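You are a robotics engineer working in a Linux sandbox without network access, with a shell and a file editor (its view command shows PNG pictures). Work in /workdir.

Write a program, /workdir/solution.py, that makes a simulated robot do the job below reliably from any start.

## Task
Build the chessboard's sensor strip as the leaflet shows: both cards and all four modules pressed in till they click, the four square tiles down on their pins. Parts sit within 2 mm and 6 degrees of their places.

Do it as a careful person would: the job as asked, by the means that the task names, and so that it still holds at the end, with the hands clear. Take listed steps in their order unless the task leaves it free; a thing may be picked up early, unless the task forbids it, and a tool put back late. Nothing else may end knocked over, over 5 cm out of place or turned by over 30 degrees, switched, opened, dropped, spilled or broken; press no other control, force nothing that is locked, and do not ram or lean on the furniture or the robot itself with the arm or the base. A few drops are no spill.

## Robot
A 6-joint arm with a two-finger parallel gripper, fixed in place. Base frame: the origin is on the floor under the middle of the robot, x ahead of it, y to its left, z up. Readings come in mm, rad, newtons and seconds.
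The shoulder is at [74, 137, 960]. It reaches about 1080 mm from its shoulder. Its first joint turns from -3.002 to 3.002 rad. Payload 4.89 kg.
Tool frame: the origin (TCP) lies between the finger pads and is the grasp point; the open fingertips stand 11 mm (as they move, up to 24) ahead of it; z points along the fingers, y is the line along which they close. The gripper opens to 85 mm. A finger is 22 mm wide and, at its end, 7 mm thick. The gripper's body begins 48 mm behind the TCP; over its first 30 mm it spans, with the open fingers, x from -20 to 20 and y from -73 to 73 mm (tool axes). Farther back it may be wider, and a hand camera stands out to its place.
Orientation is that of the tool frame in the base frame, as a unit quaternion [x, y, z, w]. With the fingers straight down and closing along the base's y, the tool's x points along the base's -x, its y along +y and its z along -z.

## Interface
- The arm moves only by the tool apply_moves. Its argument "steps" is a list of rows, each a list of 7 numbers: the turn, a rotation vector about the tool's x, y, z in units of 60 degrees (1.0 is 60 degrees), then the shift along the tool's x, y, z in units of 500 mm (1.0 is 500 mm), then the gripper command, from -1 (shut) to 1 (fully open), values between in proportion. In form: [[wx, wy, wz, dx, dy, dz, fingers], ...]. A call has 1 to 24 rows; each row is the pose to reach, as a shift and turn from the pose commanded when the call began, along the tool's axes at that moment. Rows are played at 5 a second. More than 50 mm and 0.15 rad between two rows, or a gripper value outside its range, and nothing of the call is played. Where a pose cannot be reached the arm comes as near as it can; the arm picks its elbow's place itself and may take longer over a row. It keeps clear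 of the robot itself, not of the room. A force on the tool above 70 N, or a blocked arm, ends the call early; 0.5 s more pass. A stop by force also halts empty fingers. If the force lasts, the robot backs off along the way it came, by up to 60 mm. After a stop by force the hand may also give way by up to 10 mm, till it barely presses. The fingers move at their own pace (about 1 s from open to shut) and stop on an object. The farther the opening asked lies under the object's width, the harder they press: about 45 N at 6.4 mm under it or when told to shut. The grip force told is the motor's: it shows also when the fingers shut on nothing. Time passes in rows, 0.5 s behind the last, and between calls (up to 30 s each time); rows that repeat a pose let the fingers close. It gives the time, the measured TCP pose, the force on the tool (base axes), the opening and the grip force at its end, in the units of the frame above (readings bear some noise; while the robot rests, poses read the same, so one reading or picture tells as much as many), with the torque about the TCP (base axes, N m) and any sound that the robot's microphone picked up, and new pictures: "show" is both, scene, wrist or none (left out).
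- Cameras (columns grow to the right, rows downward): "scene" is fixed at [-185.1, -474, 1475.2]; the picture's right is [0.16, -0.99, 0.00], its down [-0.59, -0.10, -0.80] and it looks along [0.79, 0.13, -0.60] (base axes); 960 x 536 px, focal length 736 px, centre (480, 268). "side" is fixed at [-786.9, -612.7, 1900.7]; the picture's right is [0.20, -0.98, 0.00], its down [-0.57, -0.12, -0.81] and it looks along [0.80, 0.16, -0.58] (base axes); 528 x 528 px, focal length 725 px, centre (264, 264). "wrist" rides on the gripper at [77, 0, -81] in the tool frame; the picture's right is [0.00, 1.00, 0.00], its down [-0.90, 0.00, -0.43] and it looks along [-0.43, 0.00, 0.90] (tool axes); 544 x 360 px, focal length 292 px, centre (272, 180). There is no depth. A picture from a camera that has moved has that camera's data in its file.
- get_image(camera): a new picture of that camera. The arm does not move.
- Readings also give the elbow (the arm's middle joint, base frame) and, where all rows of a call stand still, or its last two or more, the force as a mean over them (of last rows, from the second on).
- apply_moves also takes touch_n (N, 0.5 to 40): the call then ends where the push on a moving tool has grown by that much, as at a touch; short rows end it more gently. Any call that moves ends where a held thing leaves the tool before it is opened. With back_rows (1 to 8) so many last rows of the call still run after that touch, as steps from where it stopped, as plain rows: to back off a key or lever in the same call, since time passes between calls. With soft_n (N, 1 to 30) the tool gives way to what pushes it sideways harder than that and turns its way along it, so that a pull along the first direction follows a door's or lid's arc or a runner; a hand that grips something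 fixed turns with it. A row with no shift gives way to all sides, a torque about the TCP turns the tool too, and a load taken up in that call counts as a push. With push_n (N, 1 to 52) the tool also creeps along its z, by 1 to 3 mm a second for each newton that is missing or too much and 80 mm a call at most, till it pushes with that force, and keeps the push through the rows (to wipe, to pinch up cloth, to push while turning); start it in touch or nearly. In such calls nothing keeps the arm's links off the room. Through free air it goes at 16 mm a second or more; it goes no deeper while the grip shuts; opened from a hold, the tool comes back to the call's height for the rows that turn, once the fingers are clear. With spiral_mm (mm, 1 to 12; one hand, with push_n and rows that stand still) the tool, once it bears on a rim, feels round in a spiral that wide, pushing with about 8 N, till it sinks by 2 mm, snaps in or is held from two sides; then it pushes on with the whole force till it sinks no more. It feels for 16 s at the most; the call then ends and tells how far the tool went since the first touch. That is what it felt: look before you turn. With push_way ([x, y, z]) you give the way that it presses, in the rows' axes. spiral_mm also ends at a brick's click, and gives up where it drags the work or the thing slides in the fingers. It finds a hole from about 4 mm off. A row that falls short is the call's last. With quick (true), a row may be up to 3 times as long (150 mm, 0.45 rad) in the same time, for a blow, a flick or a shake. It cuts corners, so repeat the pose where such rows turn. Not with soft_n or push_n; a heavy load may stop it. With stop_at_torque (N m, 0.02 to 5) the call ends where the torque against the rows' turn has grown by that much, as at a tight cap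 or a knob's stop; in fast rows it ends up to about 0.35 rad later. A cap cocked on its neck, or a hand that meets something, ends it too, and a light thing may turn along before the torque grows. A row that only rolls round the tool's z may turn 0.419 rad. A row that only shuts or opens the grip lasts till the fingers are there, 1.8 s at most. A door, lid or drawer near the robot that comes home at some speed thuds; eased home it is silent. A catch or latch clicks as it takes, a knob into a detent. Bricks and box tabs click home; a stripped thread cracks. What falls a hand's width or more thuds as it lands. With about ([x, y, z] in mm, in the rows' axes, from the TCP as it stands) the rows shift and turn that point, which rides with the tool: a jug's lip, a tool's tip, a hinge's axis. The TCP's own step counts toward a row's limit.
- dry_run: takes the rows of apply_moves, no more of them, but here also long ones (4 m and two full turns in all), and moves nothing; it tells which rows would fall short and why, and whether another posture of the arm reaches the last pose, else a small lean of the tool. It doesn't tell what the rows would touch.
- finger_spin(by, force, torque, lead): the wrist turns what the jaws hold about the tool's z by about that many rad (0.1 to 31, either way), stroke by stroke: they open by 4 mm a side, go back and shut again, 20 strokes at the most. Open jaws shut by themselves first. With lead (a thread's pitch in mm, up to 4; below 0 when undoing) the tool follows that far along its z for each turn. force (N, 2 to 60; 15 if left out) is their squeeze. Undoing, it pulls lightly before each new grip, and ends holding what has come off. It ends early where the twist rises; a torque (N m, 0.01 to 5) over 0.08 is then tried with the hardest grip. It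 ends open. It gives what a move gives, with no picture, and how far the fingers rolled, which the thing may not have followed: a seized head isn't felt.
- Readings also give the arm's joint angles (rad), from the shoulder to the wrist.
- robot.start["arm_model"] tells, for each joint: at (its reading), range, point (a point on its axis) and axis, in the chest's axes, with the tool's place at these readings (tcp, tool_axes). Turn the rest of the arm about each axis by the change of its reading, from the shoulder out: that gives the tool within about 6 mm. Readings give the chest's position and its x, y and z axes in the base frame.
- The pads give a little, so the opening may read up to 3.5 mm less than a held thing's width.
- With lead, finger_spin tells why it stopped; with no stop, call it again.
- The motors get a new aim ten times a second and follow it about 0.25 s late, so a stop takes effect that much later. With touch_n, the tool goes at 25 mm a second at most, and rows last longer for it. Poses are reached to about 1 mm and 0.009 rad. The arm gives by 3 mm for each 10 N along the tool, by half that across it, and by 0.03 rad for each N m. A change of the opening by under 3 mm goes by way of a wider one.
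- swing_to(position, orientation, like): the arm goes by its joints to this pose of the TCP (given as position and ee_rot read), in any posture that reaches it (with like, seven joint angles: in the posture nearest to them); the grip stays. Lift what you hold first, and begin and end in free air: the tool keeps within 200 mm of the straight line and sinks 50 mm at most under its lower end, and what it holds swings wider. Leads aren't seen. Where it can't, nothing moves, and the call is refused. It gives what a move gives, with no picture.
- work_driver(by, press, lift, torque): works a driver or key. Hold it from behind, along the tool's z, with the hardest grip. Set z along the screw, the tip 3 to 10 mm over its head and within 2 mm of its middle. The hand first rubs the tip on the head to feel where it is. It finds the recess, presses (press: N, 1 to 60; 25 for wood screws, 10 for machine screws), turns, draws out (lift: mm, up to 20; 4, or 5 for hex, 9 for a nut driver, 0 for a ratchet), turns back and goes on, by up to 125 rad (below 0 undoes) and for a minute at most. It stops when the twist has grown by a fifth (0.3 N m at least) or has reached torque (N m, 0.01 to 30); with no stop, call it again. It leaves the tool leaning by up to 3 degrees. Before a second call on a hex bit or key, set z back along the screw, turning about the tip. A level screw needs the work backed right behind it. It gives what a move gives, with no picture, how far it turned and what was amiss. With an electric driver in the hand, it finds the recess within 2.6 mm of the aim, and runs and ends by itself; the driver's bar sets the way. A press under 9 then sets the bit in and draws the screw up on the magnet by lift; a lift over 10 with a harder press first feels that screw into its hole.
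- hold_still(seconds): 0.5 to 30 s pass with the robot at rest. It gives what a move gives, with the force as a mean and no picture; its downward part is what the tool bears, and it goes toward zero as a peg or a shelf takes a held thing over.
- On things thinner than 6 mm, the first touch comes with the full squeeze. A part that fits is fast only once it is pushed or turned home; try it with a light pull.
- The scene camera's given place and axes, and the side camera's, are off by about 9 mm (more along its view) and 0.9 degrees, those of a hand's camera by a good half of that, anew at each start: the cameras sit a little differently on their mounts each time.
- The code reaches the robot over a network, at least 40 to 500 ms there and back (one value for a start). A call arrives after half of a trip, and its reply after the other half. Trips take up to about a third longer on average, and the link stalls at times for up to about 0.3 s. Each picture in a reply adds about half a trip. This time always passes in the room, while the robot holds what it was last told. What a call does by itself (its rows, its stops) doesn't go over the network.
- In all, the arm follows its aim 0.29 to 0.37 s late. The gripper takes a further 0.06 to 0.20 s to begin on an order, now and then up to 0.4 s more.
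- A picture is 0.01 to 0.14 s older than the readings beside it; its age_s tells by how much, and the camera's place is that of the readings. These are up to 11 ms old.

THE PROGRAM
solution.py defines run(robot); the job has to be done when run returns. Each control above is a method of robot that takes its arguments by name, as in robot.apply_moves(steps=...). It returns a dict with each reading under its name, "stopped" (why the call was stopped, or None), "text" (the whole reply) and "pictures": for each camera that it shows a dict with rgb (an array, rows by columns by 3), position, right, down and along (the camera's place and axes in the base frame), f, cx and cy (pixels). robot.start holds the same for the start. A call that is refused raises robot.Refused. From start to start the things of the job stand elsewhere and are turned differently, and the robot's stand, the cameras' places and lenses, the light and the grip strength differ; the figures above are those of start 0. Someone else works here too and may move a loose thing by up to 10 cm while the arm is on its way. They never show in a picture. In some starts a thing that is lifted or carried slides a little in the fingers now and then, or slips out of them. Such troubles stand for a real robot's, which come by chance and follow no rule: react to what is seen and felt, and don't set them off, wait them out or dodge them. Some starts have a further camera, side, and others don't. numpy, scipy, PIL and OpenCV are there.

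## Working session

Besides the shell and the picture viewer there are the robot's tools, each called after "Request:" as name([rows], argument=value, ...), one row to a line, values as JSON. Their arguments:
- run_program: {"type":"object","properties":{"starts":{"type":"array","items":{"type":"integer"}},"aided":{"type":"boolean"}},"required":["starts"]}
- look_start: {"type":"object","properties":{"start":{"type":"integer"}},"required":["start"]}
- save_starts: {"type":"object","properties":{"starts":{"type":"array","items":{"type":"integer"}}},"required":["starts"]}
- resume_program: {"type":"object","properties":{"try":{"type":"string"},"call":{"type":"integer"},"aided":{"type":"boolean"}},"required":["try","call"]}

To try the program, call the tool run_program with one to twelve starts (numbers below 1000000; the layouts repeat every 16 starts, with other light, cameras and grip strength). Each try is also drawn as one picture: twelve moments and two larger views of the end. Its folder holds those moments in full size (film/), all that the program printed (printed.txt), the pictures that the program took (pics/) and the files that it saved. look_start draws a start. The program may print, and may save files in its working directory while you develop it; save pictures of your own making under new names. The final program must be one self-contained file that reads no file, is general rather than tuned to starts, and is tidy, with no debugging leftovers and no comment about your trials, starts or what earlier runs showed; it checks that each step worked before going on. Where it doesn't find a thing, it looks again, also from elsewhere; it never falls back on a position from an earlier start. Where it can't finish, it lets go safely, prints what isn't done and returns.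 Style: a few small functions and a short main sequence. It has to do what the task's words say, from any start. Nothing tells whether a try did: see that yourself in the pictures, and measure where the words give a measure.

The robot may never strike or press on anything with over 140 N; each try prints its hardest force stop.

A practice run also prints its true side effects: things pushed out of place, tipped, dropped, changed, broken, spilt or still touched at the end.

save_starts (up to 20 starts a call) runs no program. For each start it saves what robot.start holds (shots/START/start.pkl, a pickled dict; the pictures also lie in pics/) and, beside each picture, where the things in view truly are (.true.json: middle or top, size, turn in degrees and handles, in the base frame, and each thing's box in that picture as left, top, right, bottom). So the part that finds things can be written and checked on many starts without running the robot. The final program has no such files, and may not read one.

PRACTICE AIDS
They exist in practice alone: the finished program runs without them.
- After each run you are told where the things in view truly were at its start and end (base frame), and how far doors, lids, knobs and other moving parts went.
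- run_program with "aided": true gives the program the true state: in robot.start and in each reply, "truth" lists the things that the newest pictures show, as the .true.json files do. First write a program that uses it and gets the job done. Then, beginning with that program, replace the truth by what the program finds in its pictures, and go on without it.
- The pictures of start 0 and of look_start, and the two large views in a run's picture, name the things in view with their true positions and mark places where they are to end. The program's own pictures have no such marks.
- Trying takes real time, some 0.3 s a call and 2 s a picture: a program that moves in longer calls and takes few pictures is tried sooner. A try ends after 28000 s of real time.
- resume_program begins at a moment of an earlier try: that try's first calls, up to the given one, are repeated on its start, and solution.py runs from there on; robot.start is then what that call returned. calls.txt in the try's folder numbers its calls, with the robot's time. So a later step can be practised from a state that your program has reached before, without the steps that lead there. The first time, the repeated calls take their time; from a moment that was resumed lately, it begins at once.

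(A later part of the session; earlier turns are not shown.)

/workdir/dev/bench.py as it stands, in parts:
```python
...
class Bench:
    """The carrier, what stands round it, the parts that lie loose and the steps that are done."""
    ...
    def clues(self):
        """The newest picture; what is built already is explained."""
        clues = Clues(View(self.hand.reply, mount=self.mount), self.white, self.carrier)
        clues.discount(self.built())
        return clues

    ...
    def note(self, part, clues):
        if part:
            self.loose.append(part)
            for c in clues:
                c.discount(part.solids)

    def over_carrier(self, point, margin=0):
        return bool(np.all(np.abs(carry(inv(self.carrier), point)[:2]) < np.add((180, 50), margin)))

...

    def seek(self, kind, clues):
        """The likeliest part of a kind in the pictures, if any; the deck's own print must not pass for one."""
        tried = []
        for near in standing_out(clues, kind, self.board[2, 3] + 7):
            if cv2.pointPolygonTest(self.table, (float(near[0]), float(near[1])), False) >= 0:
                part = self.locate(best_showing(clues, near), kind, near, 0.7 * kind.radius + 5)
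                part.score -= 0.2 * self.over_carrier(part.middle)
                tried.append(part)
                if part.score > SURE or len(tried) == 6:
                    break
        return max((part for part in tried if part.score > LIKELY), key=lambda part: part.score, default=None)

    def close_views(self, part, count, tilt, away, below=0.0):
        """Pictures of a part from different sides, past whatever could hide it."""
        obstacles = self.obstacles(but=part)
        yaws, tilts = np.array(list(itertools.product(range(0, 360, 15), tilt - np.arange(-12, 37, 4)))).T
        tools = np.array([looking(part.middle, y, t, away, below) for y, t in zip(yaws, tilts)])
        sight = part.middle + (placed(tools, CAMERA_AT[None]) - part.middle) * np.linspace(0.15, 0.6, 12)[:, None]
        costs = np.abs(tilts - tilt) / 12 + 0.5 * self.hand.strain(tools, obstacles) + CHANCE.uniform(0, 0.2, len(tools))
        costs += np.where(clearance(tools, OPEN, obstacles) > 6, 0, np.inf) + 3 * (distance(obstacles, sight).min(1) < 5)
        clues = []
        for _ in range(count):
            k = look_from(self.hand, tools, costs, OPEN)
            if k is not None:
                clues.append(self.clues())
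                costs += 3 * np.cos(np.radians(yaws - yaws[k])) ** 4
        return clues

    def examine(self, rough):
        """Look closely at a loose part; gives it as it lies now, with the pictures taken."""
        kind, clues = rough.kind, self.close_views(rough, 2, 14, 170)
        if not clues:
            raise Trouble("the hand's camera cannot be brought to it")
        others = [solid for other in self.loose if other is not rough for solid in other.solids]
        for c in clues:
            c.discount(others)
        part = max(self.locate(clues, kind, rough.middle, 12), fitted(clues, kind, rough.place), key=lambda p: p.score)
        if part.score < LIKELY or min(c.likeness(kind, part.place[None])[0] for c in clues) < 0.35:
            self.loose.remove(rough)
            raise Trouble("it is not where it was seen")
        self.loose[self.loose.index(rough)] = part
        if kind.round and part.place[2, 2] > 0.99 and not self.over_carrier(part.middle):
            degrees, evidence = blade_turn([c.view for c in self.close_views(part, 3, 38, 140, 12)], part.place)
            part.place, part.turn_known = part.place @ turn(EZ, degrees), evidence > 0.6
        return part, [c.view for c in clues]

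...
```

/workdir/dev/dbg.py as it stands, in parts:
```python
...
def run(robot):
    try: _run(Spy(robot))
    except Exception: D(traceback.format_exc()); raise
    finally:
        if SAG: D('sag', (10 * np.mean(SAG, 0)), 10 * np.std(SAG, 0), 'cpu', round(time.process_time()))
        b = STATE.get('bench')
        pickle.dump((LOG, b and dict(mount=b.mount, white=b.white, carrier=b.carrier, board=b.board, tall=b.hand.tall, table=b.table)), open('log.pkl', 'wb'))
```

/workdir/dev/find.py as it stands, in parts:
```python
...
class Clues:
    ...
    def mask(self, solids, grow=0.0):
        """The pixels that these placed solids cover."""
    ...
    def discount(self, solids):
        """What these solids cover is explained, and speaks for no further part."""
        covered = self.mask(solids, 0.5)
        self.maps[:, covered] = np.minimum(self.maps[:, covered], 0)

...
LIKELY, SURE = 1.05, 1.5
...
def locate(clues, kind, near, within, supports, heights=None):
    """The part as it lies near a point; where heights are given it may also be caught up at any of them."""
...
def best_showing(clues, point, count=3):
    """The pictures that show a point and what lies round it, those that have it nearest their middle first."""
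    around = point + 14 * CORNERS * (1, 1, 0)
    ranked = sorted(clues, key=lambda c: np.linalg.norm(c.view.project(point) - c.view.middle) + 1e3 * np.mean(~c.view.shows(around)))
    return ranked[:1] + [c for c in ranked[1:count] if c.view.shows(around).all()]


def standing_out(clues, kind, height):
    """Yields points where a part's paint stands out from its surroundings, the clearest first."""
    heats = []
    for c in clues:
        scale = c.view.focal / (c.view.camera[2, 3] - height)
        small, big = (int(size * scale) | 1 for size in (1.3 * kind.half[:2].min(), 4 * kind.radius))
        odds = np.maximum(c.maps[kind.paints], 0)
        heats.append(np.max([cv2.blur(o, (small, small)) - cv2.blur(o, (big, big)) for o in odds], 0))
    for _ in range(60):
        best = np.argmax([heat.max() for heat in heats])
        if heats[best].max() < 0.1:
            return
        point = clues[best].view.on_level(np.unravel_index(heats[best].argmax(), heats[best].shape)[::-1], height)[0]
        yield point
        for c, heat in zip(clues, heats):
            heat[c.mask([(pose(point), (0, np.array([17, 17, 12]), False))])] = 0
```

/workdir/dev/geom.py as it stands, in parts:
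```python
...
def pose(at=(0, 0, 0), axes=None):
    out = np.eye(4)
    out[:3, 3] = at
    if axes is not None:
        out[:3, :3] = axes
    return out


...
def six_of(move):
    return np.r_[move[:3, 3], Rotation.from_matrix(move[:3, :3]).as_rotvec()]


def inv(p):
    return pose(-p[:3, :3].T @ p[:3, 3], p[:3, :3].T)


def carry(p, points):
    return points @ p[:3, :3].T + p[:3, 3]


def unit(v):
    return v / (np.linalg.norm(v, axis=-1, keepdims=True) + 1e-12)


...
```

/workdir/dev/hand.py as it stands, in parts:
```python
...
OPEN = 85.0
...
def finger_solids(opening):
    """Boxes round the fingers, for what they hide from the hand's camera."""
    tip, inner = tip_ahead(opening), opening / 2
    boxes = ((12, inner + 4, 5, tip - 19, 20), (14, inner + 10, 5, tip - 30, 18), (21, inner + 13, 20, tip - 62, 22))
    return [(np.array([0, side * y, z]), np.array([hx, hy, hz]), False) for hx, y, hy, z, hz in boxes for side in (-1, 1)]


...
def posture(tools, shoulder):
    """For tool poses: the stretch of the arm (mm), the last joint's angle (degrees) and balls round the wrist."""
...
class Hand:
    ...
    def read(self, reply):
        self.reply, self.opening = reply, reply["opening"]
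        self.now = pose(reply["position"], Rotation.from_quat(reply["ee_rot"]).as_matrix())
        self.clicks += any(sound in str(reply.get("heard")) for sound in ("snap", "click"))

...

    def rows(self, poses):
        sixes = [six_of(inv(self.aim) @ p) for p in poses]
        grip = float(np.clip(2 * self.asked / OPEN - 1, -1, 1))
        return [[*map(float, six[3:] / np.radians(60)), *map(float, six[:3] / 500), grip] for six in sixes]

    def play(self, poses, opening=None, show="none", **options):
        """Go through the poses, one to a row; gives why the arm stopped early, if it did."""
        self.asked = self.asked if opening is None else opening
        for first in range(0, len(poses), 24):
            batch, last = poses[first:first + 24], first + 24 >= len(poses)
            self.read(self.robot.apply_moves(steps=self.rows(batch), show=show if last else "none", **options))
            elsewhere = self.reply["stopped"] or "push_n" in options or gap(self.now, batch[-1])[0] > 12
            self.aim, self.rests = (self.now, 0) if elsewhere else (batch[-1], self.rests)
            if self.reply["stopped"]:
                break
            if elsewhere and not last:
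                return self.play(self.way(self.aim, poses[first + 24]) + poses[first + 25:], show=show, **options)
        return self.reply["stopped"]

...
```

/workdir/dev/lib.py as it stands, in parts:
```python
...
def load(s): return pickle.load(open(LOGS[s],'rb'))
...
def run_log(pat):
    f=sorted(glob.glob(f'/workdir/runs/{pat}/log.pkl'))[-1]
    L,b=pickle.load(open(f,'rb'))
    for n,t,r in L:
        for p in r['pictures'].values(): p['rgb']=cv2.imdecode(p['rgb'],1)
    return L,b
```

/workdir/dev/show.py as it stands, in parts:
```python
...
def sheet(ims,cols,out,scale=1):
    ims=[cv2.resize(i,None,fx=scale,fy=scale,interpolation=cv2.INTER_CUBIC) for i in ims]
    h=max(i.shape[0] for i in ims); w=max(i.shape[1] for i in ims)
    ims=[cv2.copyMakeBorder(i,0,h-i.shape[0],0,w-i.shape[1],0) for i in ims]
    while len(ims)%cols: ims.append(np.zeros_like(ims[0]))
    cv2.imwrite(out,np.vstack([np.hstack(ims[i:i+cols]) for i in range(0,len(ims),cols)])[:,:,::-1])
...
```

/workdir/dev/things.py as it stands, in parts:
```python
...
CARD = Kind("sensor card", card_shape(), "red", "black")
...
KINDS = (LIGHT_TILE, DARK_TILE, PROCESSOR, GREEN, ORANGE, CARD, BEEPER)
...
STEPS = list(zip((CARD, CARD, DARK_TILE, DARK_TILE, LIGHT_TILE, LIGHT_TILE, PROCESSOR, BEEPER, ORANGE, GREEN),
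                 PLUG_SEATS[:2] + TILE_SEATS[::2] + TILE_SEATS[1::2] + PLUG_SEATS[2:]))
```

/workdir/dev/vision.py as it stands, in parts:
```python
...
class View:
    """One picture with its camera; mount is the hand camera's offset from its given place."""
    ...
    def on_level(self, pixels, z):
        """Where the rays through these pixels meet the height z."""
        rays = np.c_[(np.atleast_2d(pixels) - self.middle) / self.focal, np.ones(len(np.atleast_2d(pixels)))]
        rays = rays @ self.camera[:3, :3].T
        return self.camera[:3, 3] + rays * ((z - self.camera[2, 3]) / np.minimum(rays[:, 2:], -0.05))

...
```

```bash
cd /workdir; sed -i 's/part.turn_known = part.place @ turn(EZ, degrees), evidence > 0.6/part.turn_known = part.place @ turn(EZ, degrees), bool(evidence > 0.6)/' dev/bench.py; sed -i 's/except Exception: D(traceback.format_exc()); raise/except Exception as e: D(traceback.format_exc()[-900:]); print("CRASH", repr(e))/' dev/dbg.py; grep -v "^ \|Traceback\|^$" runs/014_start0/dbg.txt | cut -c1-230; grep -h "TROUBLE\|seated\|spiral\|blade\|survey\|in hand\|sag" runs/014_start{1,8,9}/dbg.txt | cut -c1-200
```

```text
[10 21] cal [-1.7 -4.4 12.   0.5 -0.3  0.1] [ 652.5 -403.7  754.4] [94. 87. 91. 92.]
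[26 51] survey 36.8 2 lig:2.3(-394,-58,0) lig:2.3(-159,-116,5) dar:1.8(-101,157,4) dar:2.2(-63,-74,5) pro:1.7(1,-152,11) gre:1.4(67,-85,13) ora:1.7(226,33,14) sen:1.8(334,176,0) sen:2.0(143,-64,12) bee:1.7(274,69,12)
[30 90] == examine sensor card 2.0 [144. -64.  12.] tilt 0 ERR [ 0.6 -0.3  0.6  0.2  0. ] 0
[31 90]   dry would fall short: row 22, 23 (row 22: joint 6 at its end (1 is at the shoulder); short by 10.0 mm and 1.885 rad; another posture of the arm reaches the last pose)
[32 90]   dry would fall short: row 11, 12, 13 (row 11: joint 6 at its end (1 is at the shoulder); short by 9.0 mm and 1.396 rad; another posture of the arm reaches the last pose)
[33 90]   dry would fall short: row 22, 23 (row 22: joint 6 at its end (1 is at the shoulder); short by 10.0 mm and 1.868 rad; another posture of the arm reaches the last pose)
[34 90]   dry would fall short: row 22, 23 (row 22: joint 6 at its end (1 is at the shoulder); short by 10.0 mm and 1.85 rad; another posture of the arm reaches the last pose)
[35 90]   dry would fall short: row 22, 23 (row 22: joint 6 at its end (1 is at the shoulder); short by 5.0 mm and 1.902 rad; another posture of the arm reaches the last pose)
[36 90]   dry would fall short: row 15, 16, 17, 18, 19, 20, 21, 22, 23 (row 15: joint 6 at its end (1 is at the shoulder); short by 1.0 mm and 1.414 rad; another posture of the arm rea
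[37 90]   plan 17.5 final w 20 35 lean 12 12 tip [-0.7  0.   8. ]
[39 118]     feel False  [0.6, 0.2, -0.6]
[40 120]   took 20.0 [-0.6  0.   1.1  0.  -0.2 -0. ]
[41 123]   in hand [-0.6 -0.   1.8] 0.9 ERR [ 0.3 -0.5  0.5 -0.2 -0.2] 1
[41 123]   carrier True [0.13, 0.18, -0.0]
[43 128]     feel True [ 0.3 -1.   7.   0.1  0.2  0.2] [-0.2, 0.6, -0.9]
[44 128]   heard snap
[45 132]     press 12 [ 0.3 -0.8  2.   0.1  0.2  0.3] [-0.7, 1.3, 3.4]
[47 135]     press 15 [ 0.3 -0.7  2.   0.   0.1 -0. ] [-0.1, 1.5, 3.6]
[49 140]   seated True [111. 115.  87.  76.] ERR [ 1.1 -0.2  0.4  0.1  0. ] 0
[53 150] == examine sensor card 1.97 [335. 175.   1.] tilt 13 ERR [ 0.7 -0.1  0.4  0.4 -0.6] 14
[54 150]   dry would fall short: row 21, 22, 23 (row 21: joint 6 at its end (1 is at the shoulder); short by 13.0 mm and 1.763 rad; another posture of the arm reaches the last pose)
[55 150]   plan 5.1 final w 20 35 lean 9 12 tip [8.5 0.  9.2]
[57 165]     feel False  [-0.5, 0.1, -0.1]
[58 167]   took 20.0 [ 0.2  0.   1.1  0.  -0.2 -0. ]
[59 170]   in hand [ 0. -0.  0.] 0.0 ERR [-0.  -0.5  0.1  0.2 -1.8] 2
[59 170]   carrier True [-0.07, -0.3, 0.01]
[61 176]     feel True [-0.5 -0.2  5.8 -0.2  0.   0.1] [0.8, 0.0, 0.5]
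[63 180]     press 12 [ 0.2 -0.2  2.8 -0.1 -0.2  0.1] [-3.8, -2.7, 3.0]
[64 180]   heard snap
[65 184]     press 25 [ 0.2 -0.2  0.5  0.  -0.2  0.1] [-4.7, -2.2, 3.8]
[67 187]     press 15 [ 0.2 -0.2  0.5  0.  -0.2  0.1] [-3.9, -1.6, 5.0]
[69 192]   seated True [101.  93.  48.  44.] ERR [-0.4 -0.4  0.4  0.1 -1. ] 1
[73 202] == examine dark square tile 2.29 [-64. -74.   5.] tilt 0 ERR [ 0.7 -0.4  0.5  0.2  0. ] 0
[74 202]   plan 15.8 final w 53 68 lean 4 4 tip [ 0.2 -0.   2.8]
[76 226]     feel False  [-0.9, 0.7, 0.1]
[77 228]   took 52.4 [ 0.5  0.  -0.3 -0.  -0.1  0. ]
[78 230]   in hand [-0.  0. -0.] 0.0 ERR [ 0.5  0.2  0.7 -0.2  0.3] 0
[78 230]   carrier True [0.0, 0.68, -0.04]
[80 236]     feel True [-0.1  0.2  7.9 -0.   0.2  0. ] [0.3, 0.6, 0.5]
[81 236]   STOP stopped in row 1: it sank and bears again, or is held from two sides; the commanded pose i
[81 236]   spiral ['the tool went since the first touch: [-0.5, 0.9, -7.4]']
[81 239]     press 8 [-0.6 -0.5  0.5  0.2  0.1  0.1] [-0.5, 0.2, 1.3]
[83 243]     press 6 [-0.6 -0.5  0.5  0.2  0.1  0.1] [-0.4, -0.1, -0.8]
[85 247]   seated True [105.  99.  19.  16.] ERR [ 0.5 -0.4  0.7  0.   0. ] 0
[89 259] == examine dark square tile 1.87 [-101.  158.    4.] tilt 29 ERR [ 0.6 -0.9  0.1  0.7  0.2] 29
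[90 259]   plan 2.7 final w 53 68 lean 9 20 tip [ 6.8 -0.   1.7]
[92 270]     feel False  [-0.3, 0.0, 0.6]
[93 272]   took 52.3 [ 0.6  0.  -0.  -0.   0.2 -0. ]
[94 277]   in hand [ 0. -0. -0.] -0.0 ERR [ 0.1  0.6  0.  -0.2  0.2] 0
[94 277]   carrier True [0.0, -0.34, -0.0]
[96 283]     feel True [-0.  -0.4  0.3  0.1 -0.1 -0.1] [-0.9, -0.3, 1.0]
[98 287]     press 6 [ 0.  -0.4  0.2  0.2 -0.2 -0.2] [1.3, 0.9, 1.2]
[100 291]   seated True [86. 58.  7. 18.] ERR [1.  0.4 0.7 0.  0. ] 0
[104 303] == examine light square tile 2.42 [-160. -116.    5.] tilt 0 ERR [ 0.9 -0.8  0.6  0.4  0. ] 0
[105 303]   plan 9.8 final w 53 68 lean 4 4 tip [ 0.2 -0.   2.8]
[107 322]     feel False  [0.3, 0.7, 0.3]
[108 324]   took 52.5 [-0.6  0.   0.6 -0.  -0.1 -0. ]
[109 328]   in hand [0.3 0.  4.7] -2.6 ERR [0.3 0.5 0.9 0.1 0.7] 2
[109 328]   carrier True [-0.0, 0.22, 0.03]
[111 334]     feel True [ 0.   0.4  8.3  0.   0.2 -0. ] [-0.2, 0.8, 0.3]
[112 334]   STOP stopped in row 1: it sank and bears again, or is held from two sides; the commanded pose i
[112 334]   spiral ['the tool went since the first touch: [-0.6, 0.8, -7.4]']
[112 337]     press 8 [-0.2 -0.5  0.3  0.1  0.2 -0. ] [0.2, -0.5, 1.1]
[114 341]     press 6 [-0.2 -0.5  0.3  0.1  0.2 -0. ] [0.5, 1.2, 2.4]
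[116 345]   seated True [77. 70. 28. 31.] ERR [ 0.3 -0.5  0.7  0.   0. ] 0
[120 355] TROUBLE it is not where it was seen
[137 387] survey 3.1 2 pro:1.7(1,-152,11) gre:1.4(67,-85,13) ora:1.7(226,33,14) bee:1.7(274,69,12) lig:2.3(-456,-59,-7)
[141 398] == examine light square tile 2.41 [-457.  -59.   -9.] tilt 0 ERR [ 0.2 -0.8  0.8  0.4  0. ] 0
[142 398]   plan 7.1 final w 53 68 lean 4 4 tip [ 0.2 -0.   2.8]
[144 416]     feel False  [0.7, -0.4, -0.7]
[145 417]   took 52.7 [ 0.3 -0.  -0.7 -0.   0.1  0. ]
[147 425]   in hand [-0.3 -0.   6.6] -2.3 ERR [-0.2 -0.2  1.  -0.   0.3] 2
[147 425]   carrier True [-0.15, -0.18, -0.02]
[149 431]     feel True [-0.1  0.3  7.3 -0.1 -0.  -0. ] [-0.1, -0.2, 0.2]
[150 431]   STOP stopped in row 1: it sank and bears again, or is held from two sides; the commanded pose i
[150 431]   spiral ['the tool went since the first touch: [-1.1, 0.6, 0.1]']
[150 437]     press 8 [-0.5  1.3  0.4 -0.7 -0.   0.1] [-0.1, -0.4, 0.7]
[152 441]     press 6 [-0.4  1.2  0.4 -0.6 -0.2  0.1] [0.9, -0.7, 2.6]
[154 445]   seated True [89. 95. 41. 34.] ERR [ 0.9 -0.7  0.7  0.   0. ] 0
[158 456] == examine processor module 2.08 [   1. -152.   12.] tilt 0 ERR [ 0.5 -0.1  1.   0.2  0. ] 0
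[159 456]   plan 19.8 final w 20 35 lean 0 0 tip [ 0. -0.  4.]
[161 486]     feel False  [-0.3, 0.4, 0.0]
[162 488]   took 20.0 [ 0.1  0.   0.   0.   0.  -0. ]
[164 495]   in hand [ 0. -0.  0.] 0.0 ERR [-0.5 -0.6  0.3  0.2  0.3] 0
[164 495]   carrier True [0.14, -0.47, 0.01]
[166 500]     feel True [-0.2  0.6  5.6 -0.   0.2  0.1] [-0.5, -0.6, -0.5]
[167 500]   heard snap
[168 504]     press 12 [-0.2  0.4  0.6  0.1  0.3  0.1] [-3.6, 0.8, 2.1]
[170 508]     press 15 [-0.2  0.3  0.5  0.3  0.2  0.1] [-4.2, 2.9, 2.2]
[172 512]   seated True [97. 96. 47. 38.] ERR [-0.1 -0.3  0.   0.   0. ] 0
[182 542]   blade 26 1.58 [17, 17, 20]
[182 542] == examine beeper 1.89 [274.  69.  12.] tilt 0 ERR [ 0.6 -0.3  0.4  3.9  0. ] 0
TypeError: can't multiply sequence by non-int of type 'numpy.bool'
[182 542] sag [ 0.6 -0.3  0.5 -0.2 -0.1 -0. ] [6.4 7.1 7.  0.9 0.8 0.9] cpu 171
[26 43] survey 34.5 2 lig:2.2(-192,-129,6) lig:1.9(-278,189,-1) dar:2.3(-376,114,3) dar:2.1(62,-121,4) pro:1.8(322,-49,12) gre:1.4(-103,-79,14) ora:1.4(160,-52,10) sen:1.8(70,162,8) sen:2.0(270,129,12
[35 104]   in hand [ 0.   0.  -1.3] 1.4 ERR [-0.4  0.   1.9  0.2 -0.5] 2
[43 118]   seated True [119. 115.  59.  48.] ERR [-0.6  0.7  0.5  0.  -1. ] 1
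[52 146]   in hand [ 1.3 -0.  -1. ] -0.6 ERR [-0.6  0.5  2.  -0.1 -0.6] 1
[60 159]   seated True [143. 146.  87.  49.] ERR [-0.3  0.1  0.5  0.  -1. ] 1
[69 192]   in hand [ 0.2  0.  -1.9] 0.7 ERR [-0.6 -0.9  1.4  0.2  0.8] 0
[72 196]   spiral ['the tool went since the first touch: [-0.5, 1.0, 0.0]']
[76 213]   seated True [87. 91. 23. 16.] ERR [-0.9 -0.3  0.8 -0.   0. ] 0
[89 251]   in hand [-0.4  0.  -0.6] -0.1 ERR [ 0.5  0.6  0.4 -0.2  0.2] 0
[92 255]   spiral ['the tool went since the first touch: [0.9, -0.6, 0.0]']
[96 267]   seated True [90. 71. 18.  5.] ERR [-0.8  0.9  0.9 -0.7  0. ] 0
[105 302]   in hand [-0.4  0.  -0.2] 0.1 ERR [-0.2 -0.1  1.   0.   0.1] 0
[111 314]   seated True [70. 70. 19. 22.] ERR [-0.9  0.4  0.8  0.2  0. ] 0
[120 347]   in hand [-0.4  0.  -0.3] 0.2 ERR [ 0.5  0.7  0.9  0.3 -0.6] 1
[126 359]   seated True [82. 58. 18.  6.] ERR [-0.2  0.2  0.9  0.3  0. ] 0
[135 389]   in hand [-0.3  0.  -0.8] -0.1 ERR [ 0.3  0.6  1.   0.3 -1.9] 2
[143 402]   seated True [83. 97. 35. 33.] ERR [ 0.2  1.2  0.2  0.2 -1. ] 1
[173 417]   blade 90 0.66 [20]
[173 417] sag [-1.2 -1.1  0.4  0.1  0.2  0. ] [5.4 7.3 7.3 0.8 0.8 0.8] cpu 162
[26 44] survey 41.1 2 lig:2.3(-119,162,2) lig:2.1(-412,79,-8) dar:2.3(-394,-56,0) dar:2.3(-272,70,5) pro:2.0(292,174,-2) gre:1.5(98,-142,13) ora:1.8(300,-136,13) sen:2.1(377,-78,11) sen:2.1(261,54,11)
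[36 107]   in hand [-0.  0. -0.] -0.0 ERR [-0.5 -0.2 -0.   0.1  0.2] 0
[44 121]   seated True [126. 116.  71.  62.] ERR [-0.3 -0.3  0.3  0.   0. ] 0
[53 151]   in hand [ 0.9 -0.  -0.5] 0.0 ERR [-0.5  0.2  0.9  0.1 -0.8] 1
[61 165]   seated True [119. 121.  66.  57.] ERR [ 0.5 -0.9  0.3  0.  -1. ] 1
[70 199]   in hand [ 0.7 -0.   0.9] -0.4 ERR [ 0.5  0.4 -0.7  0.8 -0.4] 1
[73 204]   spiral ['the tool went since the first touch: [0.0, 0.4, -6.9]']
[77 214]   seated True [93. 60. 18. 15.] ERR [-0.1  0.1  0.6 -0.   0. ] 0
[86 245]   in hand [-0.1  0.  -0.1] 0.0 ERR [-0.3 -0.1 -0.1  0.   0.1] 0
[89 249]   spiral ['the tool went since the first touch: [0.6, 1.4, -1.7]']
[94 275]   seated True [78. 53. 15.  4.] ERR [-0.5 -1.1  0.6 -0.1  0. ] 0
[103 303]   in hand [ 0.2 -0.   0.2] -0.0 ERR [ 0.3 -0.4  0.2 -0.3  0.3] 0
[106 308]   spiral ['the tool went since the first touch: [-0.3, 1.0, -7.4]']
[110 319]   seated False [48. 50. 11. -1.] ERR [-0.1 -1.2  0.6 -0.3  0. ] 0
[128 373]   in hand [-2.   0.   0.9] -0.4 ERR [ 0.9 -0.5 -0.8 -0.   0.2] 0
[144 418]   in hand [0.8 0.  0.5] -0.3 ERR [-0.3  0.3 -0.2 -0.6  0.2] 0
[147 423]   spiral ['the tool went since the first touch: [0.1, 0.4, -6.8]']
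[151 433]   seated True [84. 77. 35. 33.] ERR [ 0.2 -0.6  0.6 -0.3  0. ] 0
[160 457]   in hand [ 0.1 -0.   0.1] -0.0 ERR [ 0.4 -0.1  0.5  0.7  0.1] 0
[168 471]   seated True [98. 99. 46. 32.] ERR [ 0.1 -1.1 -0.1  0.6 -1. ] 1
[178 494]   blade 90 1.63 [18, 17, 29]
[178 494] sag [ 0.4 -0.2 -0.9 -0.  -0.1  0. ] [3.1 3.5 4.1 1.  0.9 1. ] cpu 175
[26 41] survey 33.1 2 lig:2.2(-307,-88,4) lig:2.4(-255,51,5) dar:2.1(-65,162,2) dar:2.3(-166,-103,4) pro:1.9(269,-52,11) gre:1.6(-57,-34,13) ora:1.6(395,-93,0) sen:2.2(199,-145,12) sen:1.3(413,127,26)
[37 101]   in hand [-0.8  0.  -0.4] -0.0 ERR [ 0.4  0.8  0.3 -0.1 -1. ] 1
[45 115]   seated True [117. 118.  69.  56.] ERR [ 0.  -0.3  0.5 -0.  -1. ] 1
[49 124] TROUBLE it is not where it was seen
[66 148] survey 9.4 2 lig:2.2(-307,-88,4) lig:2.4(-255,51,5) dar:2.1(-65,162,2) dar:2.3(-166,-103,4) pro:1.9(269,-52,11) gre:1.6(-57,-34,13) ora:1.6(395,-93,0) bee:1.6(276,-169,0) sen:1.1(408,156,4)
[70 165] TROUBLE it is not where it was seen
[87 190] survey 11.7 2 lig:2.2(-307,-88,4) lig:2.4(-255,51,5) dar:2.1(-65,162,2) dar:2.3(-166,-103,4) pro:1.9(269,-52,11) gre:1.6(-57,-34,13) ora:1.6(395,-93,0) bee:1.6(276,-169,0) sen:2.2(44,-100,12)
[99 240]   in hand [-0.6  0.  -0.4] 0.2 ERR [-0.2  0.1  0.3 -0.2 -0.9] 1
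[107 254]   seated True [116. 113.  61.  52.] ERR [-0.4  0.5  0.5 -0.1  0. ] 0
[116 288]   in hand [-1.3  0.   0.3] -0.0 ERR [ 0.7  0.8  0.4 -0.3  0.4] 0
[122 300]   seated True [99. 88. 24. 18.] ERR [ 0.2 -0.2  0.8 -0.1  0. ] 0
[131 339]   in hand [-0.  0. -0.] -0.1 ERR [-0.4  0.2 -0.3  0.1 -0.7] 1
[134 344]   spiral ['the tool went since the first touch: [1.1, 0.0, 0.0]']
[138 358]   seated True [70. 45. 10.  1.] ERR [-0.7  0.   0.8 -0.1  0. ] 0
[148 390]   in hand [ 0.8 -0.  -0. ] -0.2 ERR [ 0.1 -0.3  0.7  0.   0.3] 0
[154 402]   seated True [70. 63. 32. 26.] ERR [-0.2  0.6  0.8 -0.1  0. ] 0
[165 434]   in hand [-0.3  0.  -0.2] 0.1 ERR [-0.2  0.2  0.1 -0.1  0.2] 0
[171 446]   seated True [91. 95. 53. 40.] ERR [ 0.1 -0.1  0.8 -0.1  0. ] 0
[181 490]   in hand [0.1 0.  0. ] -0.0 ERR [ 0.6  0.1 -0.1 -0.2  0.3] 0
[189 503]   seated True [90. 97. 48. 42.] ERR [ 0.6  0.7  0.2 -0.1  0. ] 0
[204 528]   blade 74 0.41 [33, 33, 33]
[204 528] sag [ 0.9  0.   0.3  0.1 -0.  -0. ] [8.5 8.  9.1 0.9 0.9 0.9] cpu 182
```

```bash
cd /workdir; sed -n '/^\[110 /,/^\[134 /p' runs/014_start8/dbg.txt | cut -c1-170; grep -c "dry" runs/014_start*/dbg.txt; grep -h dry runs/014_start{1,9}/dbg.txt | cut -c1-190 | awk 'NR%3==0' | head -14; cd dev; python - <<'E'
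from lib import *
st=pickle.load(open('/workdir/shots/0/start.pkl','rb')); print(st['arm_model']['range'], st['arm_model']['point'][0], st['chest position'])
L,b=run_log('014_start0')
sh=np.array(st['chest position'])+st['arm_model']['point'][0]
print([ (round(float(posture(View(r).tool,sh)[1])), round(np.degrees(r['joint angles'][-1]))) for n,t,r in L[::3]])
E
```

```text
[110 319]   seated False [48. 50. 11. -1.] ERR [-0.1 -1.2  0.6 -0.3  0. ] 0
[114 327] == examine light square tile 1.51 [-95.  45.  45.] tilt 0 ERR [-0.1 -0.8  0.8 -0.2  0. ] 0
[116 339]     feel True  [0.2, -0.4, 1.1]
[118 343]     press 8  [-0.2, -0.7, 0.4]
[119 344]   on top True
[123 353] == examine light square tile 2.25 [-413.   80.   -9.] tilt 0 ERR [-0.3 -0.9  0.5 -0.1  0. ] 0
[124 353]   plan 7.9 rest w 53 68 lean 0 0 tip [ 0.  -0.   2.8]
[126 368]     feel False  [1.0, -0.2, -0.4]
[127 369]   took 52.1 [-0.3 -0.   0.9 -0.  -0.1  0. ]
[128 373]   in hand [-2.   0.   0.9] -0.4 ERR [ 0.9 -0.5 -0.8 -0.   0.2] 0
[130 378]     feel True  [0.4, 1.0, -0.2]
[136 388] == examine light square tile 2.34 [-220.  -81.    5.] tilt 0 ERR [ 0.2 -0.8  0.2  0.   0. ] 0
[137 388]   dry would fall short: row 23 (row 23: joint 6 at its end (1 is at the shoulder); short by 8.0 mm and 1.798 rad; another posture of the arm reaches the last po
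[138 388]   plan 10.8 final w 53 68 lean 0 0 tip [0.  0.  2.8]
[141 410]     feel False  [-0.1, -0.3, 0.6]
[142 412]   took 52.4 [-0.2  0.   0.2 -0.  -0.  -0. ]
[144 418]   in hand [0.8 0.  0.5] -0.3 ERR [-0.3  0.3 -0.2 -0.6  0.2] 0
[144 418]   carrier True [-0.38, -0.3, 0.01]
[146 423]     feel True [ 0.3 -0.1  6.6 -0.1 -0.2 -0.2] [0.5, -0.4, -0.5]
[147 423]   STOP stopped in row 1: it sank and bears again, or is held from two sides; the commanded pose i
[147 423]   spiral ['the tool went since the first touch: [0.1, 0.4, -6.8]']
[147 427]     press 8 [ 0.6  0.2 -0.3 -0.1 -0.  -0. ] [-0.1, 0.0, 0.0]
[149 430]     press 6 [ 0.6  0.1 -0.3 -0.1 -0.  -0. ] [0.8, 0.2, -0.6]
[151 433]   seated True [84. 77. 35. 33.] ERR [ 0.2 -0.6  0.6 -0.3  0. ] 0
[155 443] == examine processor module 1.78 [292. 174.  -2.] tilt 0 ERR [-0.3 -0.7  1.1 -0.   0. ] 0
[156 443]   plan 1.3 final w 46 61 lean 12 12 tip [-0.  -0.3 12.7]
[158 453]     feel False  [0.4, -0.1, 0.2]
[159 454]   took 46.1 [-0.   0.   0.2  0.  -0.1 -0. ]
[160 457]   in hand [ 0.1 -0.   0.1] -0.0 ERR [ 0.4 -0.1  0.5  0.7  0.1] 0
[160 457]   carrier True [-0.1, 0.01, -0.06]
[162 462]     feel True [ 0.2 -0.3  5.6 -0.1 -0.1  0.1] [0.2, -0.6, -0.3]
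[163 462]   heard snap
[164 465]     press 12 [ 0.9 -0.1  0.7 -0.1 -0.1  0.1] [0.4, -0.2, 0.7]
[166 468]     press 15 [ 0.9 -0.5  0.4 -0.3 -0.2  0.1] [3.3, 0.2, -0.2]
[168 471]   seated True [98. 99. 46. 32.] ERR [ 0.1 -1.1 -0.1  0.6 -1. ] 1
[178 494]   blade 90 1.63 [18, 17, 29]
[178 494] == examine beeper 2.11 [  6. -40.  12.] tilt 0 ERR [-0.3 -1.2  0.2 -0.6  0. ] 0
[178 494] Traceback (most recent call last):
  File "solution.py", line 1534, in run
    try: _run(Spy(robot))
         ~~~~^^^^^^^^^^^^
  File "solution.py", line 1452, in run
    while left and do_step(hand, bench, *left[0]):
                   ~~~~~~~^^^^^^^^^^^^^^^^^^^^^^^
  File "solution.py", line 1439, in do_step
    if attempt(hand, bench, kind, seat, number):
       ~~~~~~~^^^^^^^^^^^^^^^^^^^^^^^^^^^^^^^^^
  File "solution.py", line 1400, in attempt
    plan = choose_plan(hand, bench, part, bench.carrier @ seat, number)
  File "solution.py", line 1495, in g
    try: r = f(*a, **k)
             ~^^^^^^^^^
  File "solution.py", line 1226, in choose_plan
    stages = [(np.array([seat, seat @ turn(EZ, 180)]), 38)] * part.turn_known + [(resting_places(bench, part, [0]), 60)]
             ~~~~~~~~~~~~~~~~~~~~~~~~~~~~~~~~~~~~~~~~~~~~~~~^~~~~~~~~~~~~~~~~
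TypeError: can't multiply sequence by non-int of type 'numpy.bool'

[178 494] sag [ 0.4 -0.2 -0.9 -0.  -0.1  0. ] [3.1 3.5 4.1 1.  0.9 1. ] cpu 175
runs/014_start0/dbg.txt:7
runs/014_start1/dbg.txt:27
runs/014_start8/dbg.txt:2
runs/014_start9/dbg.txt:11
[84 225]   dry would fall short: row 18, 19, 20, 21, 22, 23 (row 18: joint 6 at its end (1 is at the shoulder); short by 10.0 mm and 2.583 rad; another posture of the arm reaches the la
[152 417]   dry would fall short: row 15, 16, 17, 18, 19, 20, 21, 22, 23 (row 15: joint 6 at its end (1 is at the shoulder); short by 0.0 mm and 2.461 rad; another posture of the arm rea
[155 417]   dry would fall short: row 15, 16, 17, 18, 19, 20, 21, 22, 23 (row 15: joint 6 at its end (1 is at the shoulder); short by 1.0 mm and 2.356 rad; another posture of the arm rea
[158 417]   dry would fall short: row 15, 16, 17, 18, 19, 20, 21, 22, 23 (row 15: joint 6 at its end (1 is at the shoulder); short by 1.0 mm and 2.356 rad; another posture of the arm rea
[161 417]   dry would fall short: row 15, 16, 17, 18, 19, 20, 21, 22, 23 (row 15: joint 6 at its end (1 is at the shoulder); short by 2.0 mm and 2.374 rad; another posture of the arm rea
[164 417]   dry would fall short: row 15, 16, 17, 18, 19, 20, 21, 22, 23 (row 15: joint 6 at its end (1 is at the shoulder); short by 0.0 mm and 2.461 rad; another posture of the arm rea
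[167 417]   dry would fall short: row 15, 16, 17, 18, 19, 20, 21, 22, 23 (row 15: joint 6 at its end (1 is at the shoulder); short by 1.0 mm and 2.356 rad; another posture of the arm rea
[170 417]   dry would fall short: row 15, 16, 17, 18, 19, 20, 21, 22, 23 (row 15: joint 6 at its end (1 is at the shoulder); short by 1.0 mm and 2.356 rad; another posture of the arm rea
[173 417]   dry would fall short: row 15, 16, 17, 18, 19, 20, 21, 22, 23 (row 15: joint 6 at its end (1 is at the shoulder); short by 2.0 mm and 2.374 rad; another posture of the arm rea
[92 207]   dry would fall short: row 19, 20, 21, 22, 23 (row 19: joint 6 at its end (1 is at the shoulder); short by 19.0 mm and 2.635 rad; another posture of the arm reaches the last p
[160 411]   dry would fall short: row 22, 23 (row 22: joint 6 at its end (1 is at the shoulder); short by 17.0 mm and 1.85 rad; another posture of the arm reaches the last pose)
[196 511]   dry would fall short: row 17, 18, 19, 20, 21, 22, 23 (row 17: joint 6 at its end (1 is at the shoulder); short by 1.0 mm and 2.653 rad; no clear posture reaches the last pose
[[-2.96706, 2.96706], [-1.65806, 1.95477], [0.0, 0.0], [0.03491, 2.86234], [-1.15192, 4.76475], [-2.96706, 2.96706], [-3.05433, 3.05433]] [60.0, 0.0, 0.0] [-0.0, -0.0, 960.0]
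[(-1, -1), (-4, -4), (-28, -28), (7, 7), (25, 25), (67, 67), (8, 8), (95, 95), (-43, -43), (-77, -77), (10, 10), (34, 34), (-81, -81), (-109, -109), (-10, -10), (9, 9), (-26, -26), (88, 87), (67, 67), (83, 83), (9, 9)]
```

```bash
cd /workdir/dev; python - <<'E'
s=open('hand.py').read()
old=s[s.index("    def rows(self"):s.index("    def play(")]
new='''    def rows(self, poses):
        """Rows for these poses; the rotation vectors run on past a half turn without a jump."""
        rows, spin = [], np.zeros(3)
        for six in (six_of(inv(self.aim) @ p) for p in poses):
            spin = min(six[3:], six[3:] - 2 * np.pi * unit(six[3:]), key=lambda v: np.linalg.norm(v - spin))
            rows.append(np.r_[spin / np.radians(60), six[:3] / 500, np.clip(2 * self.asked / OPEN - 1, -1, 1)].tolist())
        return rows

'''
open('hand.py','w').write(s.replace(old,new))
E
cat >> lib.py <<'E'
class FakeHand(Hand):
    def __init__(s,b): s.tall=b['tall']; s.shoulder=np.array([60,0,960.]); s.ceiling=b['carrier'][2,3]+68; s.asked=85
    def can_visit(s,*g): return True
def fake_bench(b,done=0):
    B=Bench.__new__(Bench); B.__dict__.update(b); B.hand=FakeHand(b); B.loose=[]; B.done=list(STEPS[:done]); B.surveys=1; B.handled=done>0
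    return B
def clues_of(B,L,ns):
    out=[]
    for n,t,r in L:
        if n in ns: B.hand.reply=r; out.append(B.clues())
    return out
E
python - <<'E'
from lib import *
L,b=run_log('014_start9')
B=fake_bench(b); C=clues_of(B,L,range(11,27)); print(len(C))
for c in C: c.discount(B.hand.tall)
for k,near in zip(range(12),standing_out(C,CARD,B.board[2,3]+7)):
    p=B.locate(best_showing(C,near),CARD,near,0.7*CARD.radius+5)
    print(carry(inv(B.board),near),carry(inv(B.board),p.middle),round(p.score,2),cv2.pointPolygonTest(B.table,(float(near[0]),float(near[1])),False))
ims=[]
for c in C:
    im=c.view.rgb.copy(); im[c.mask(B.hand.tall)]*=0.6; ims.append(im.astype(np.uint8)[::-1,::-1].copy())
sheet(ims,3,'/tmp/a.png',0.9)
E
```

```text
8
[ 176.16 -161.81    6.99] [ 199.01 -145.83   12.04] 2.23 1.0
[178.43 140.73   7.  ] [157.89  77.62  55.08] 0.84 1.0
[-42.95 136.69   7.  ] [-13.62 162.62  41.39] 0.43 1.0
[-376.42  144.92    7.01] [-445.    182.32   24.03] 0.0 1.0
[ 67.09 136.79   7.  ] [80.3  78.6  42.64] 0.63 1.0
[-373.15  334.18    7.01] [-358.69  313.84   14.74] 1.2 1.0
[615.25 332.2    6.99] [630.07 341.42  -1.94] 0.98 -1.0
[-591.51  331.6     7.02] [-580.67  318.42    5.53] 1.01 -1.0
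[-156.19  147.96    7.01] [-210.58  205.99   21.44] 0.27 1.0
[-586.    133.6     7.02] [-654.39  125.26   25.49] 0.0 -1.0
[396.61 142.6    6.99] [419.26 135.23   5.41] 1.02 1.0
[390.72 329.58   7.  ] [397.95 332.16   5.06] 1.0 -1.0
```

View /tmp/a.png

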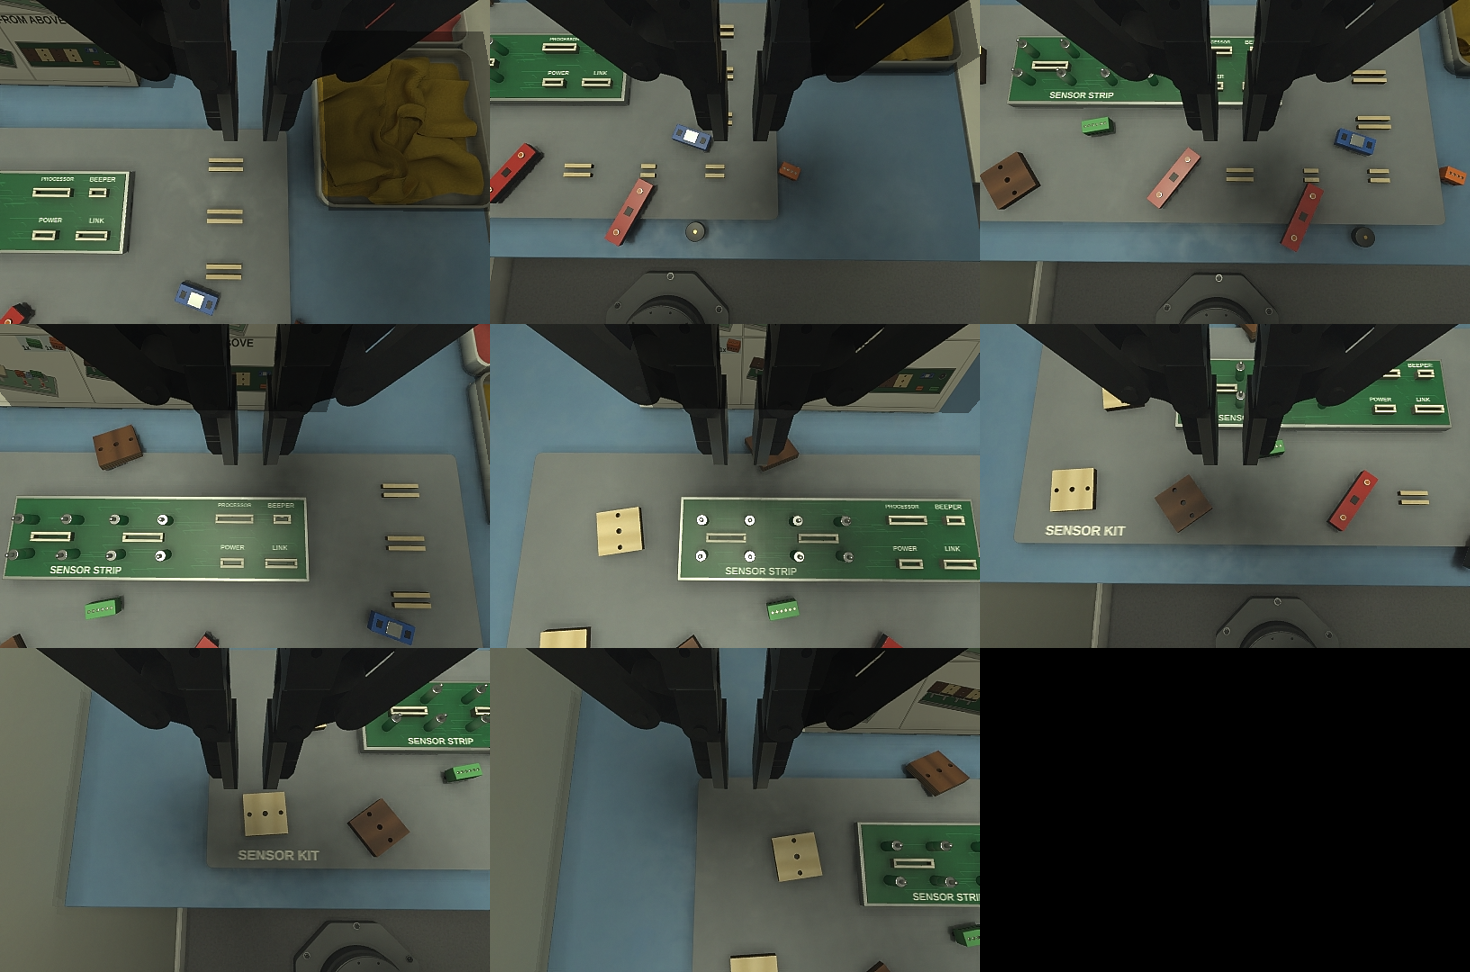

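```bash
cd /workdir/dev; python - <<'E'
from lib import *
L,b=run_log('014_start9')
B=fake_bench(b); 
ims=[]
seen=set()
for n,t,r in L:
    o=round(r['opening']/6)
    if o in seen: continue
    seen.add(o); c=clues_of(B,L,[n])[0]
    im=(255*(c.view.rgb/255)**0.5).astype(np.uint8); cs,_=cv2.findContours(np.uint8(c.fingers),cv2.RETR_LIST,cv2.CHAIN_APPROX_NONE); cv2.drawContours(im,cs,-1,(255,0,255),1)
    im=im[::-1,::-1][:200].copy(); cv2.putText(im,str(r['opening']),(5,190),0,0.6,(255,255,0)); ims.append(im)
sheet(ims,2,'/tmp/a.png',1.3)
E
```

```text
(no output)
```

View /tmp/a.png

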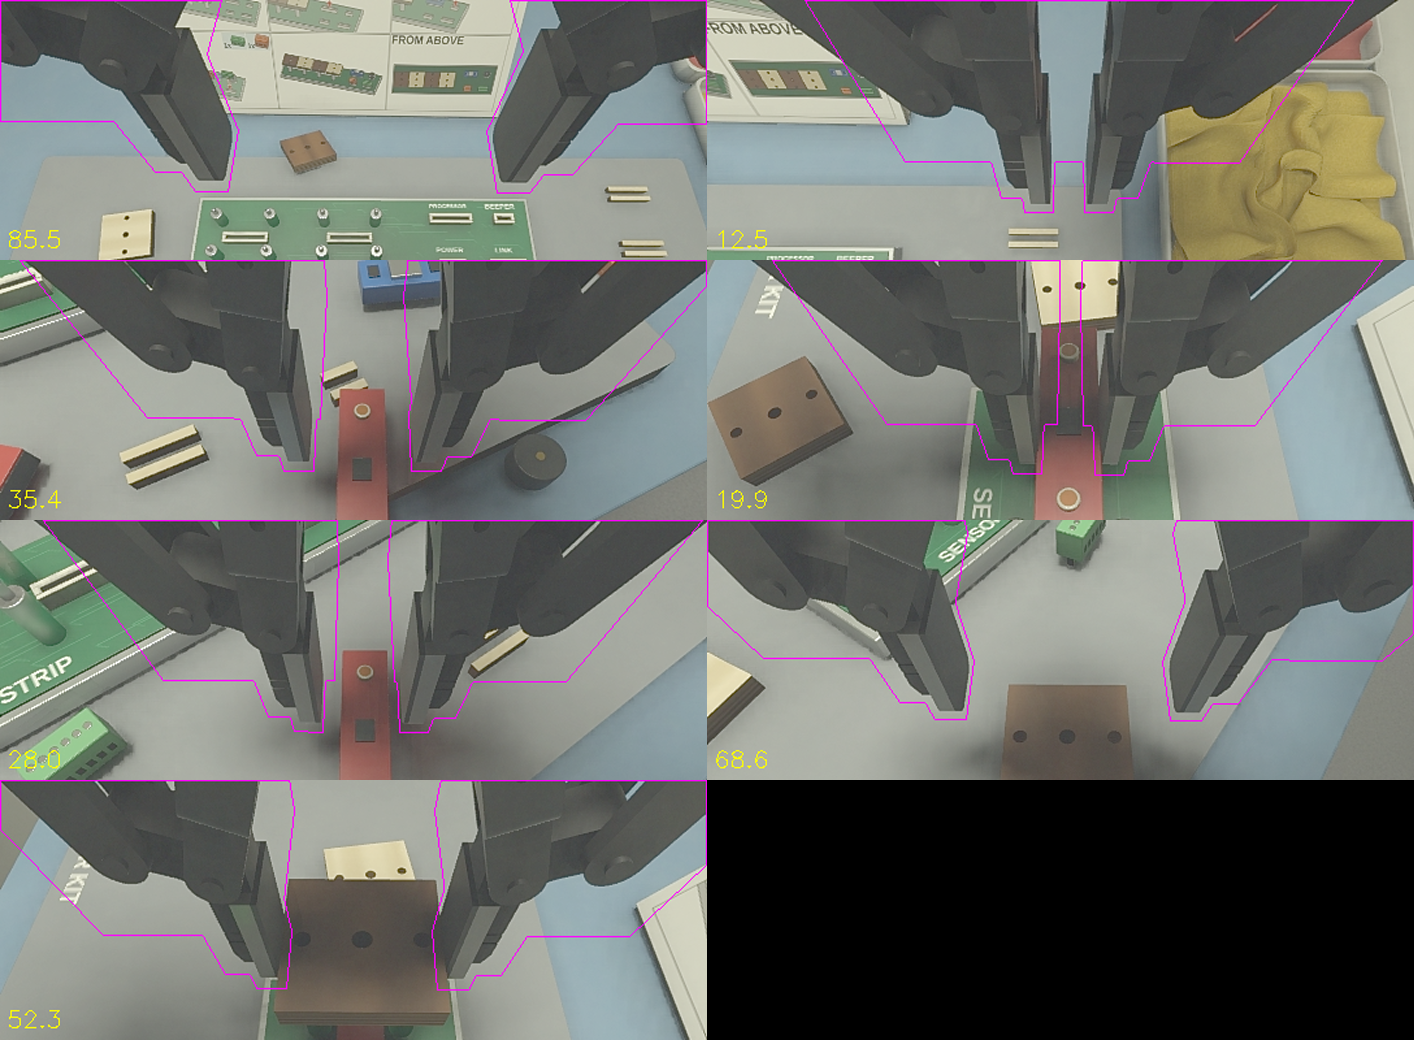

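```bash
cd /workdir/dev; python - <<'E'
s=open('hand.py').read()
s=s.replace("    boxes = ((12, inner + 4, 5, tip - 19, 20), (14, inner + 10, 5, tip - 30, 18), (21, inner + 13, 20, tip - 62, 22))\n",
"""    boxes = ((12, inner + 4, 5, tip - 19, 20), (14, inner + 10, 5, tip - 30, 18), (19, inner + 17, 16, tip - 62, 20),
             (19, inner / 2 + 42, 15, tip - 79, 16))
""")
open('hand.py','w').write(s)
s=open('find.py').read()
old=s[s.index("def standing_out("):]
new='''def standing_out(clues, kind, paint, height):
    """Yields points where a patch of paint as big as the part stands out from its surroundings, the clearest first."""
    heats = []
    for c in clues:
        scale = c.view.focal / (c.view.camera[2, 3] - height)
        small, big = (int(size * scale) | 1 for size in (1.3 * kind.half[:2].min(), 4 * kind.radius))
        odds = np.maximum(c.maps[paint], 0)
        heats.append(cv2.blur(odds, (small, small)) - cv2.blur(odds, (big, big)))
    for _ in range(60):
        best = np.argmax([heat.max() for heat in heats])
        if heats[best].max() < 0.1:
            return
        point = clues[best].view.on_level(np.unravel_index(heats[best].argmax(), heats[best].shape)[::-1], height)[0]
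        yield point
        for c, heat in zip(clues, heats):
            heat[c.mask([(pose(point), (0, np.array([17, 17, 12]), False))])] = 0
'''
open('find.py','w').write(s.replace(old,new))
s=open('bench.py').read()
old=s[s.index("    def seek("):s.index("    def close_views(")]
new='''    def seek(self, kind, clues):
        """The likeliest part of a kind in the pictures, if any; the deck's own print must not pass for one."""
        tried = []
        for paint in kind.paints:
            for near in itertools.islice(filter(self.on_table, standing_out(clues, kind, paint, self.board[2, 3] + 7)), 6):
                part = self.locate(best_showing(clues, near), kind, near, 0.7 * kind.radius + 5)
                part.score -= 0.2 * self.over_carrier(part.middle)
                if part.score > SURE:
                    return part
                tried.append(part)
        return max((part for part in tried if part.score > LIKELY), key=lambda part: part.score, default=None)

    def on_table(self, point):
        return cv2.pointPolygonTest(self.table, (float(point[0]), float(point[1])), False) >= 0

'''
open('bench.py','w').write(s.replace(old,new))
E
python - <<'E'
from lib import *
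L,b=run_log('014_start9')
B=fake_bench(b); 
ims=[]
seen=set()
for n,t,r in L:
    o=round(r['opening']/12)
    if o in seen: continue
    seen.add(o); c=clues_of(B,L,[n])[0]
    im=(255*(c.view.rgb/255)**0.5).astype(np.uint8); cs,_=cv2.findContours(np.uint8(c.fingers),cv2.RETR_LIST,cv2.CHAIN_APPROX_NONE); cv2.drawContours(im,cs,-1,(255,0,255),1)
    im=im[::-1,::-1][:180].copy(); cv2.putText(im,str(r['opening']),(5,170),0,0.6,(255,255,0)); ims.append(im)
sheet(ims,2,'/tmp/a.png',1.0)
C=clues_of(B,L,range(11,27))
for c in C: c.discount(B.hand.tall)
for kind in KINDS:
  for _ in range([k for k,_ in STEPS].count(kind)):
    t=time.time(); p=B.seek(kind,C); B.note(p,C); print(kind.name,p and (carry(inv(B.board),p.middle),round(p.score,2)),round(time.time()-t,1))
E
```

```text
light square tile (array([-307.06,  -88.15,    4.84]), np.float64(2.24)) 1.2
light square tile (array([-255.34,   51.74,    5.01]), np.float64(2.4)) 1.3
dark square tile (array([-65.26, 162.13,   2.72]), np.float64(2.13)) 1.2
dark square tile (array([-166.22, -103.74,    4.51]), np.float64(2.3)) 1.6
processor module (array([269.81, -52.95,  11.77]), np.float64(1.96)) 2.0
green terminal block (array([-57.3 , -34.89,  13.78]), np.float64(1.59)) 1.6
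orange terminal block (array([395.31, -93.74,   0.23]), np.float64(1.64)) 1.2
sensor card (array([  44.01, -100.16,   12.39]), np.float64(2.23)) 1.5
sensor card (array([ 199.01, -145.83,   12.05]), np.float64(2.23)) 1.6
beeper (array([ 276.92, -170.04,   -1.71]), np.float64(1.57)) 1.7
```

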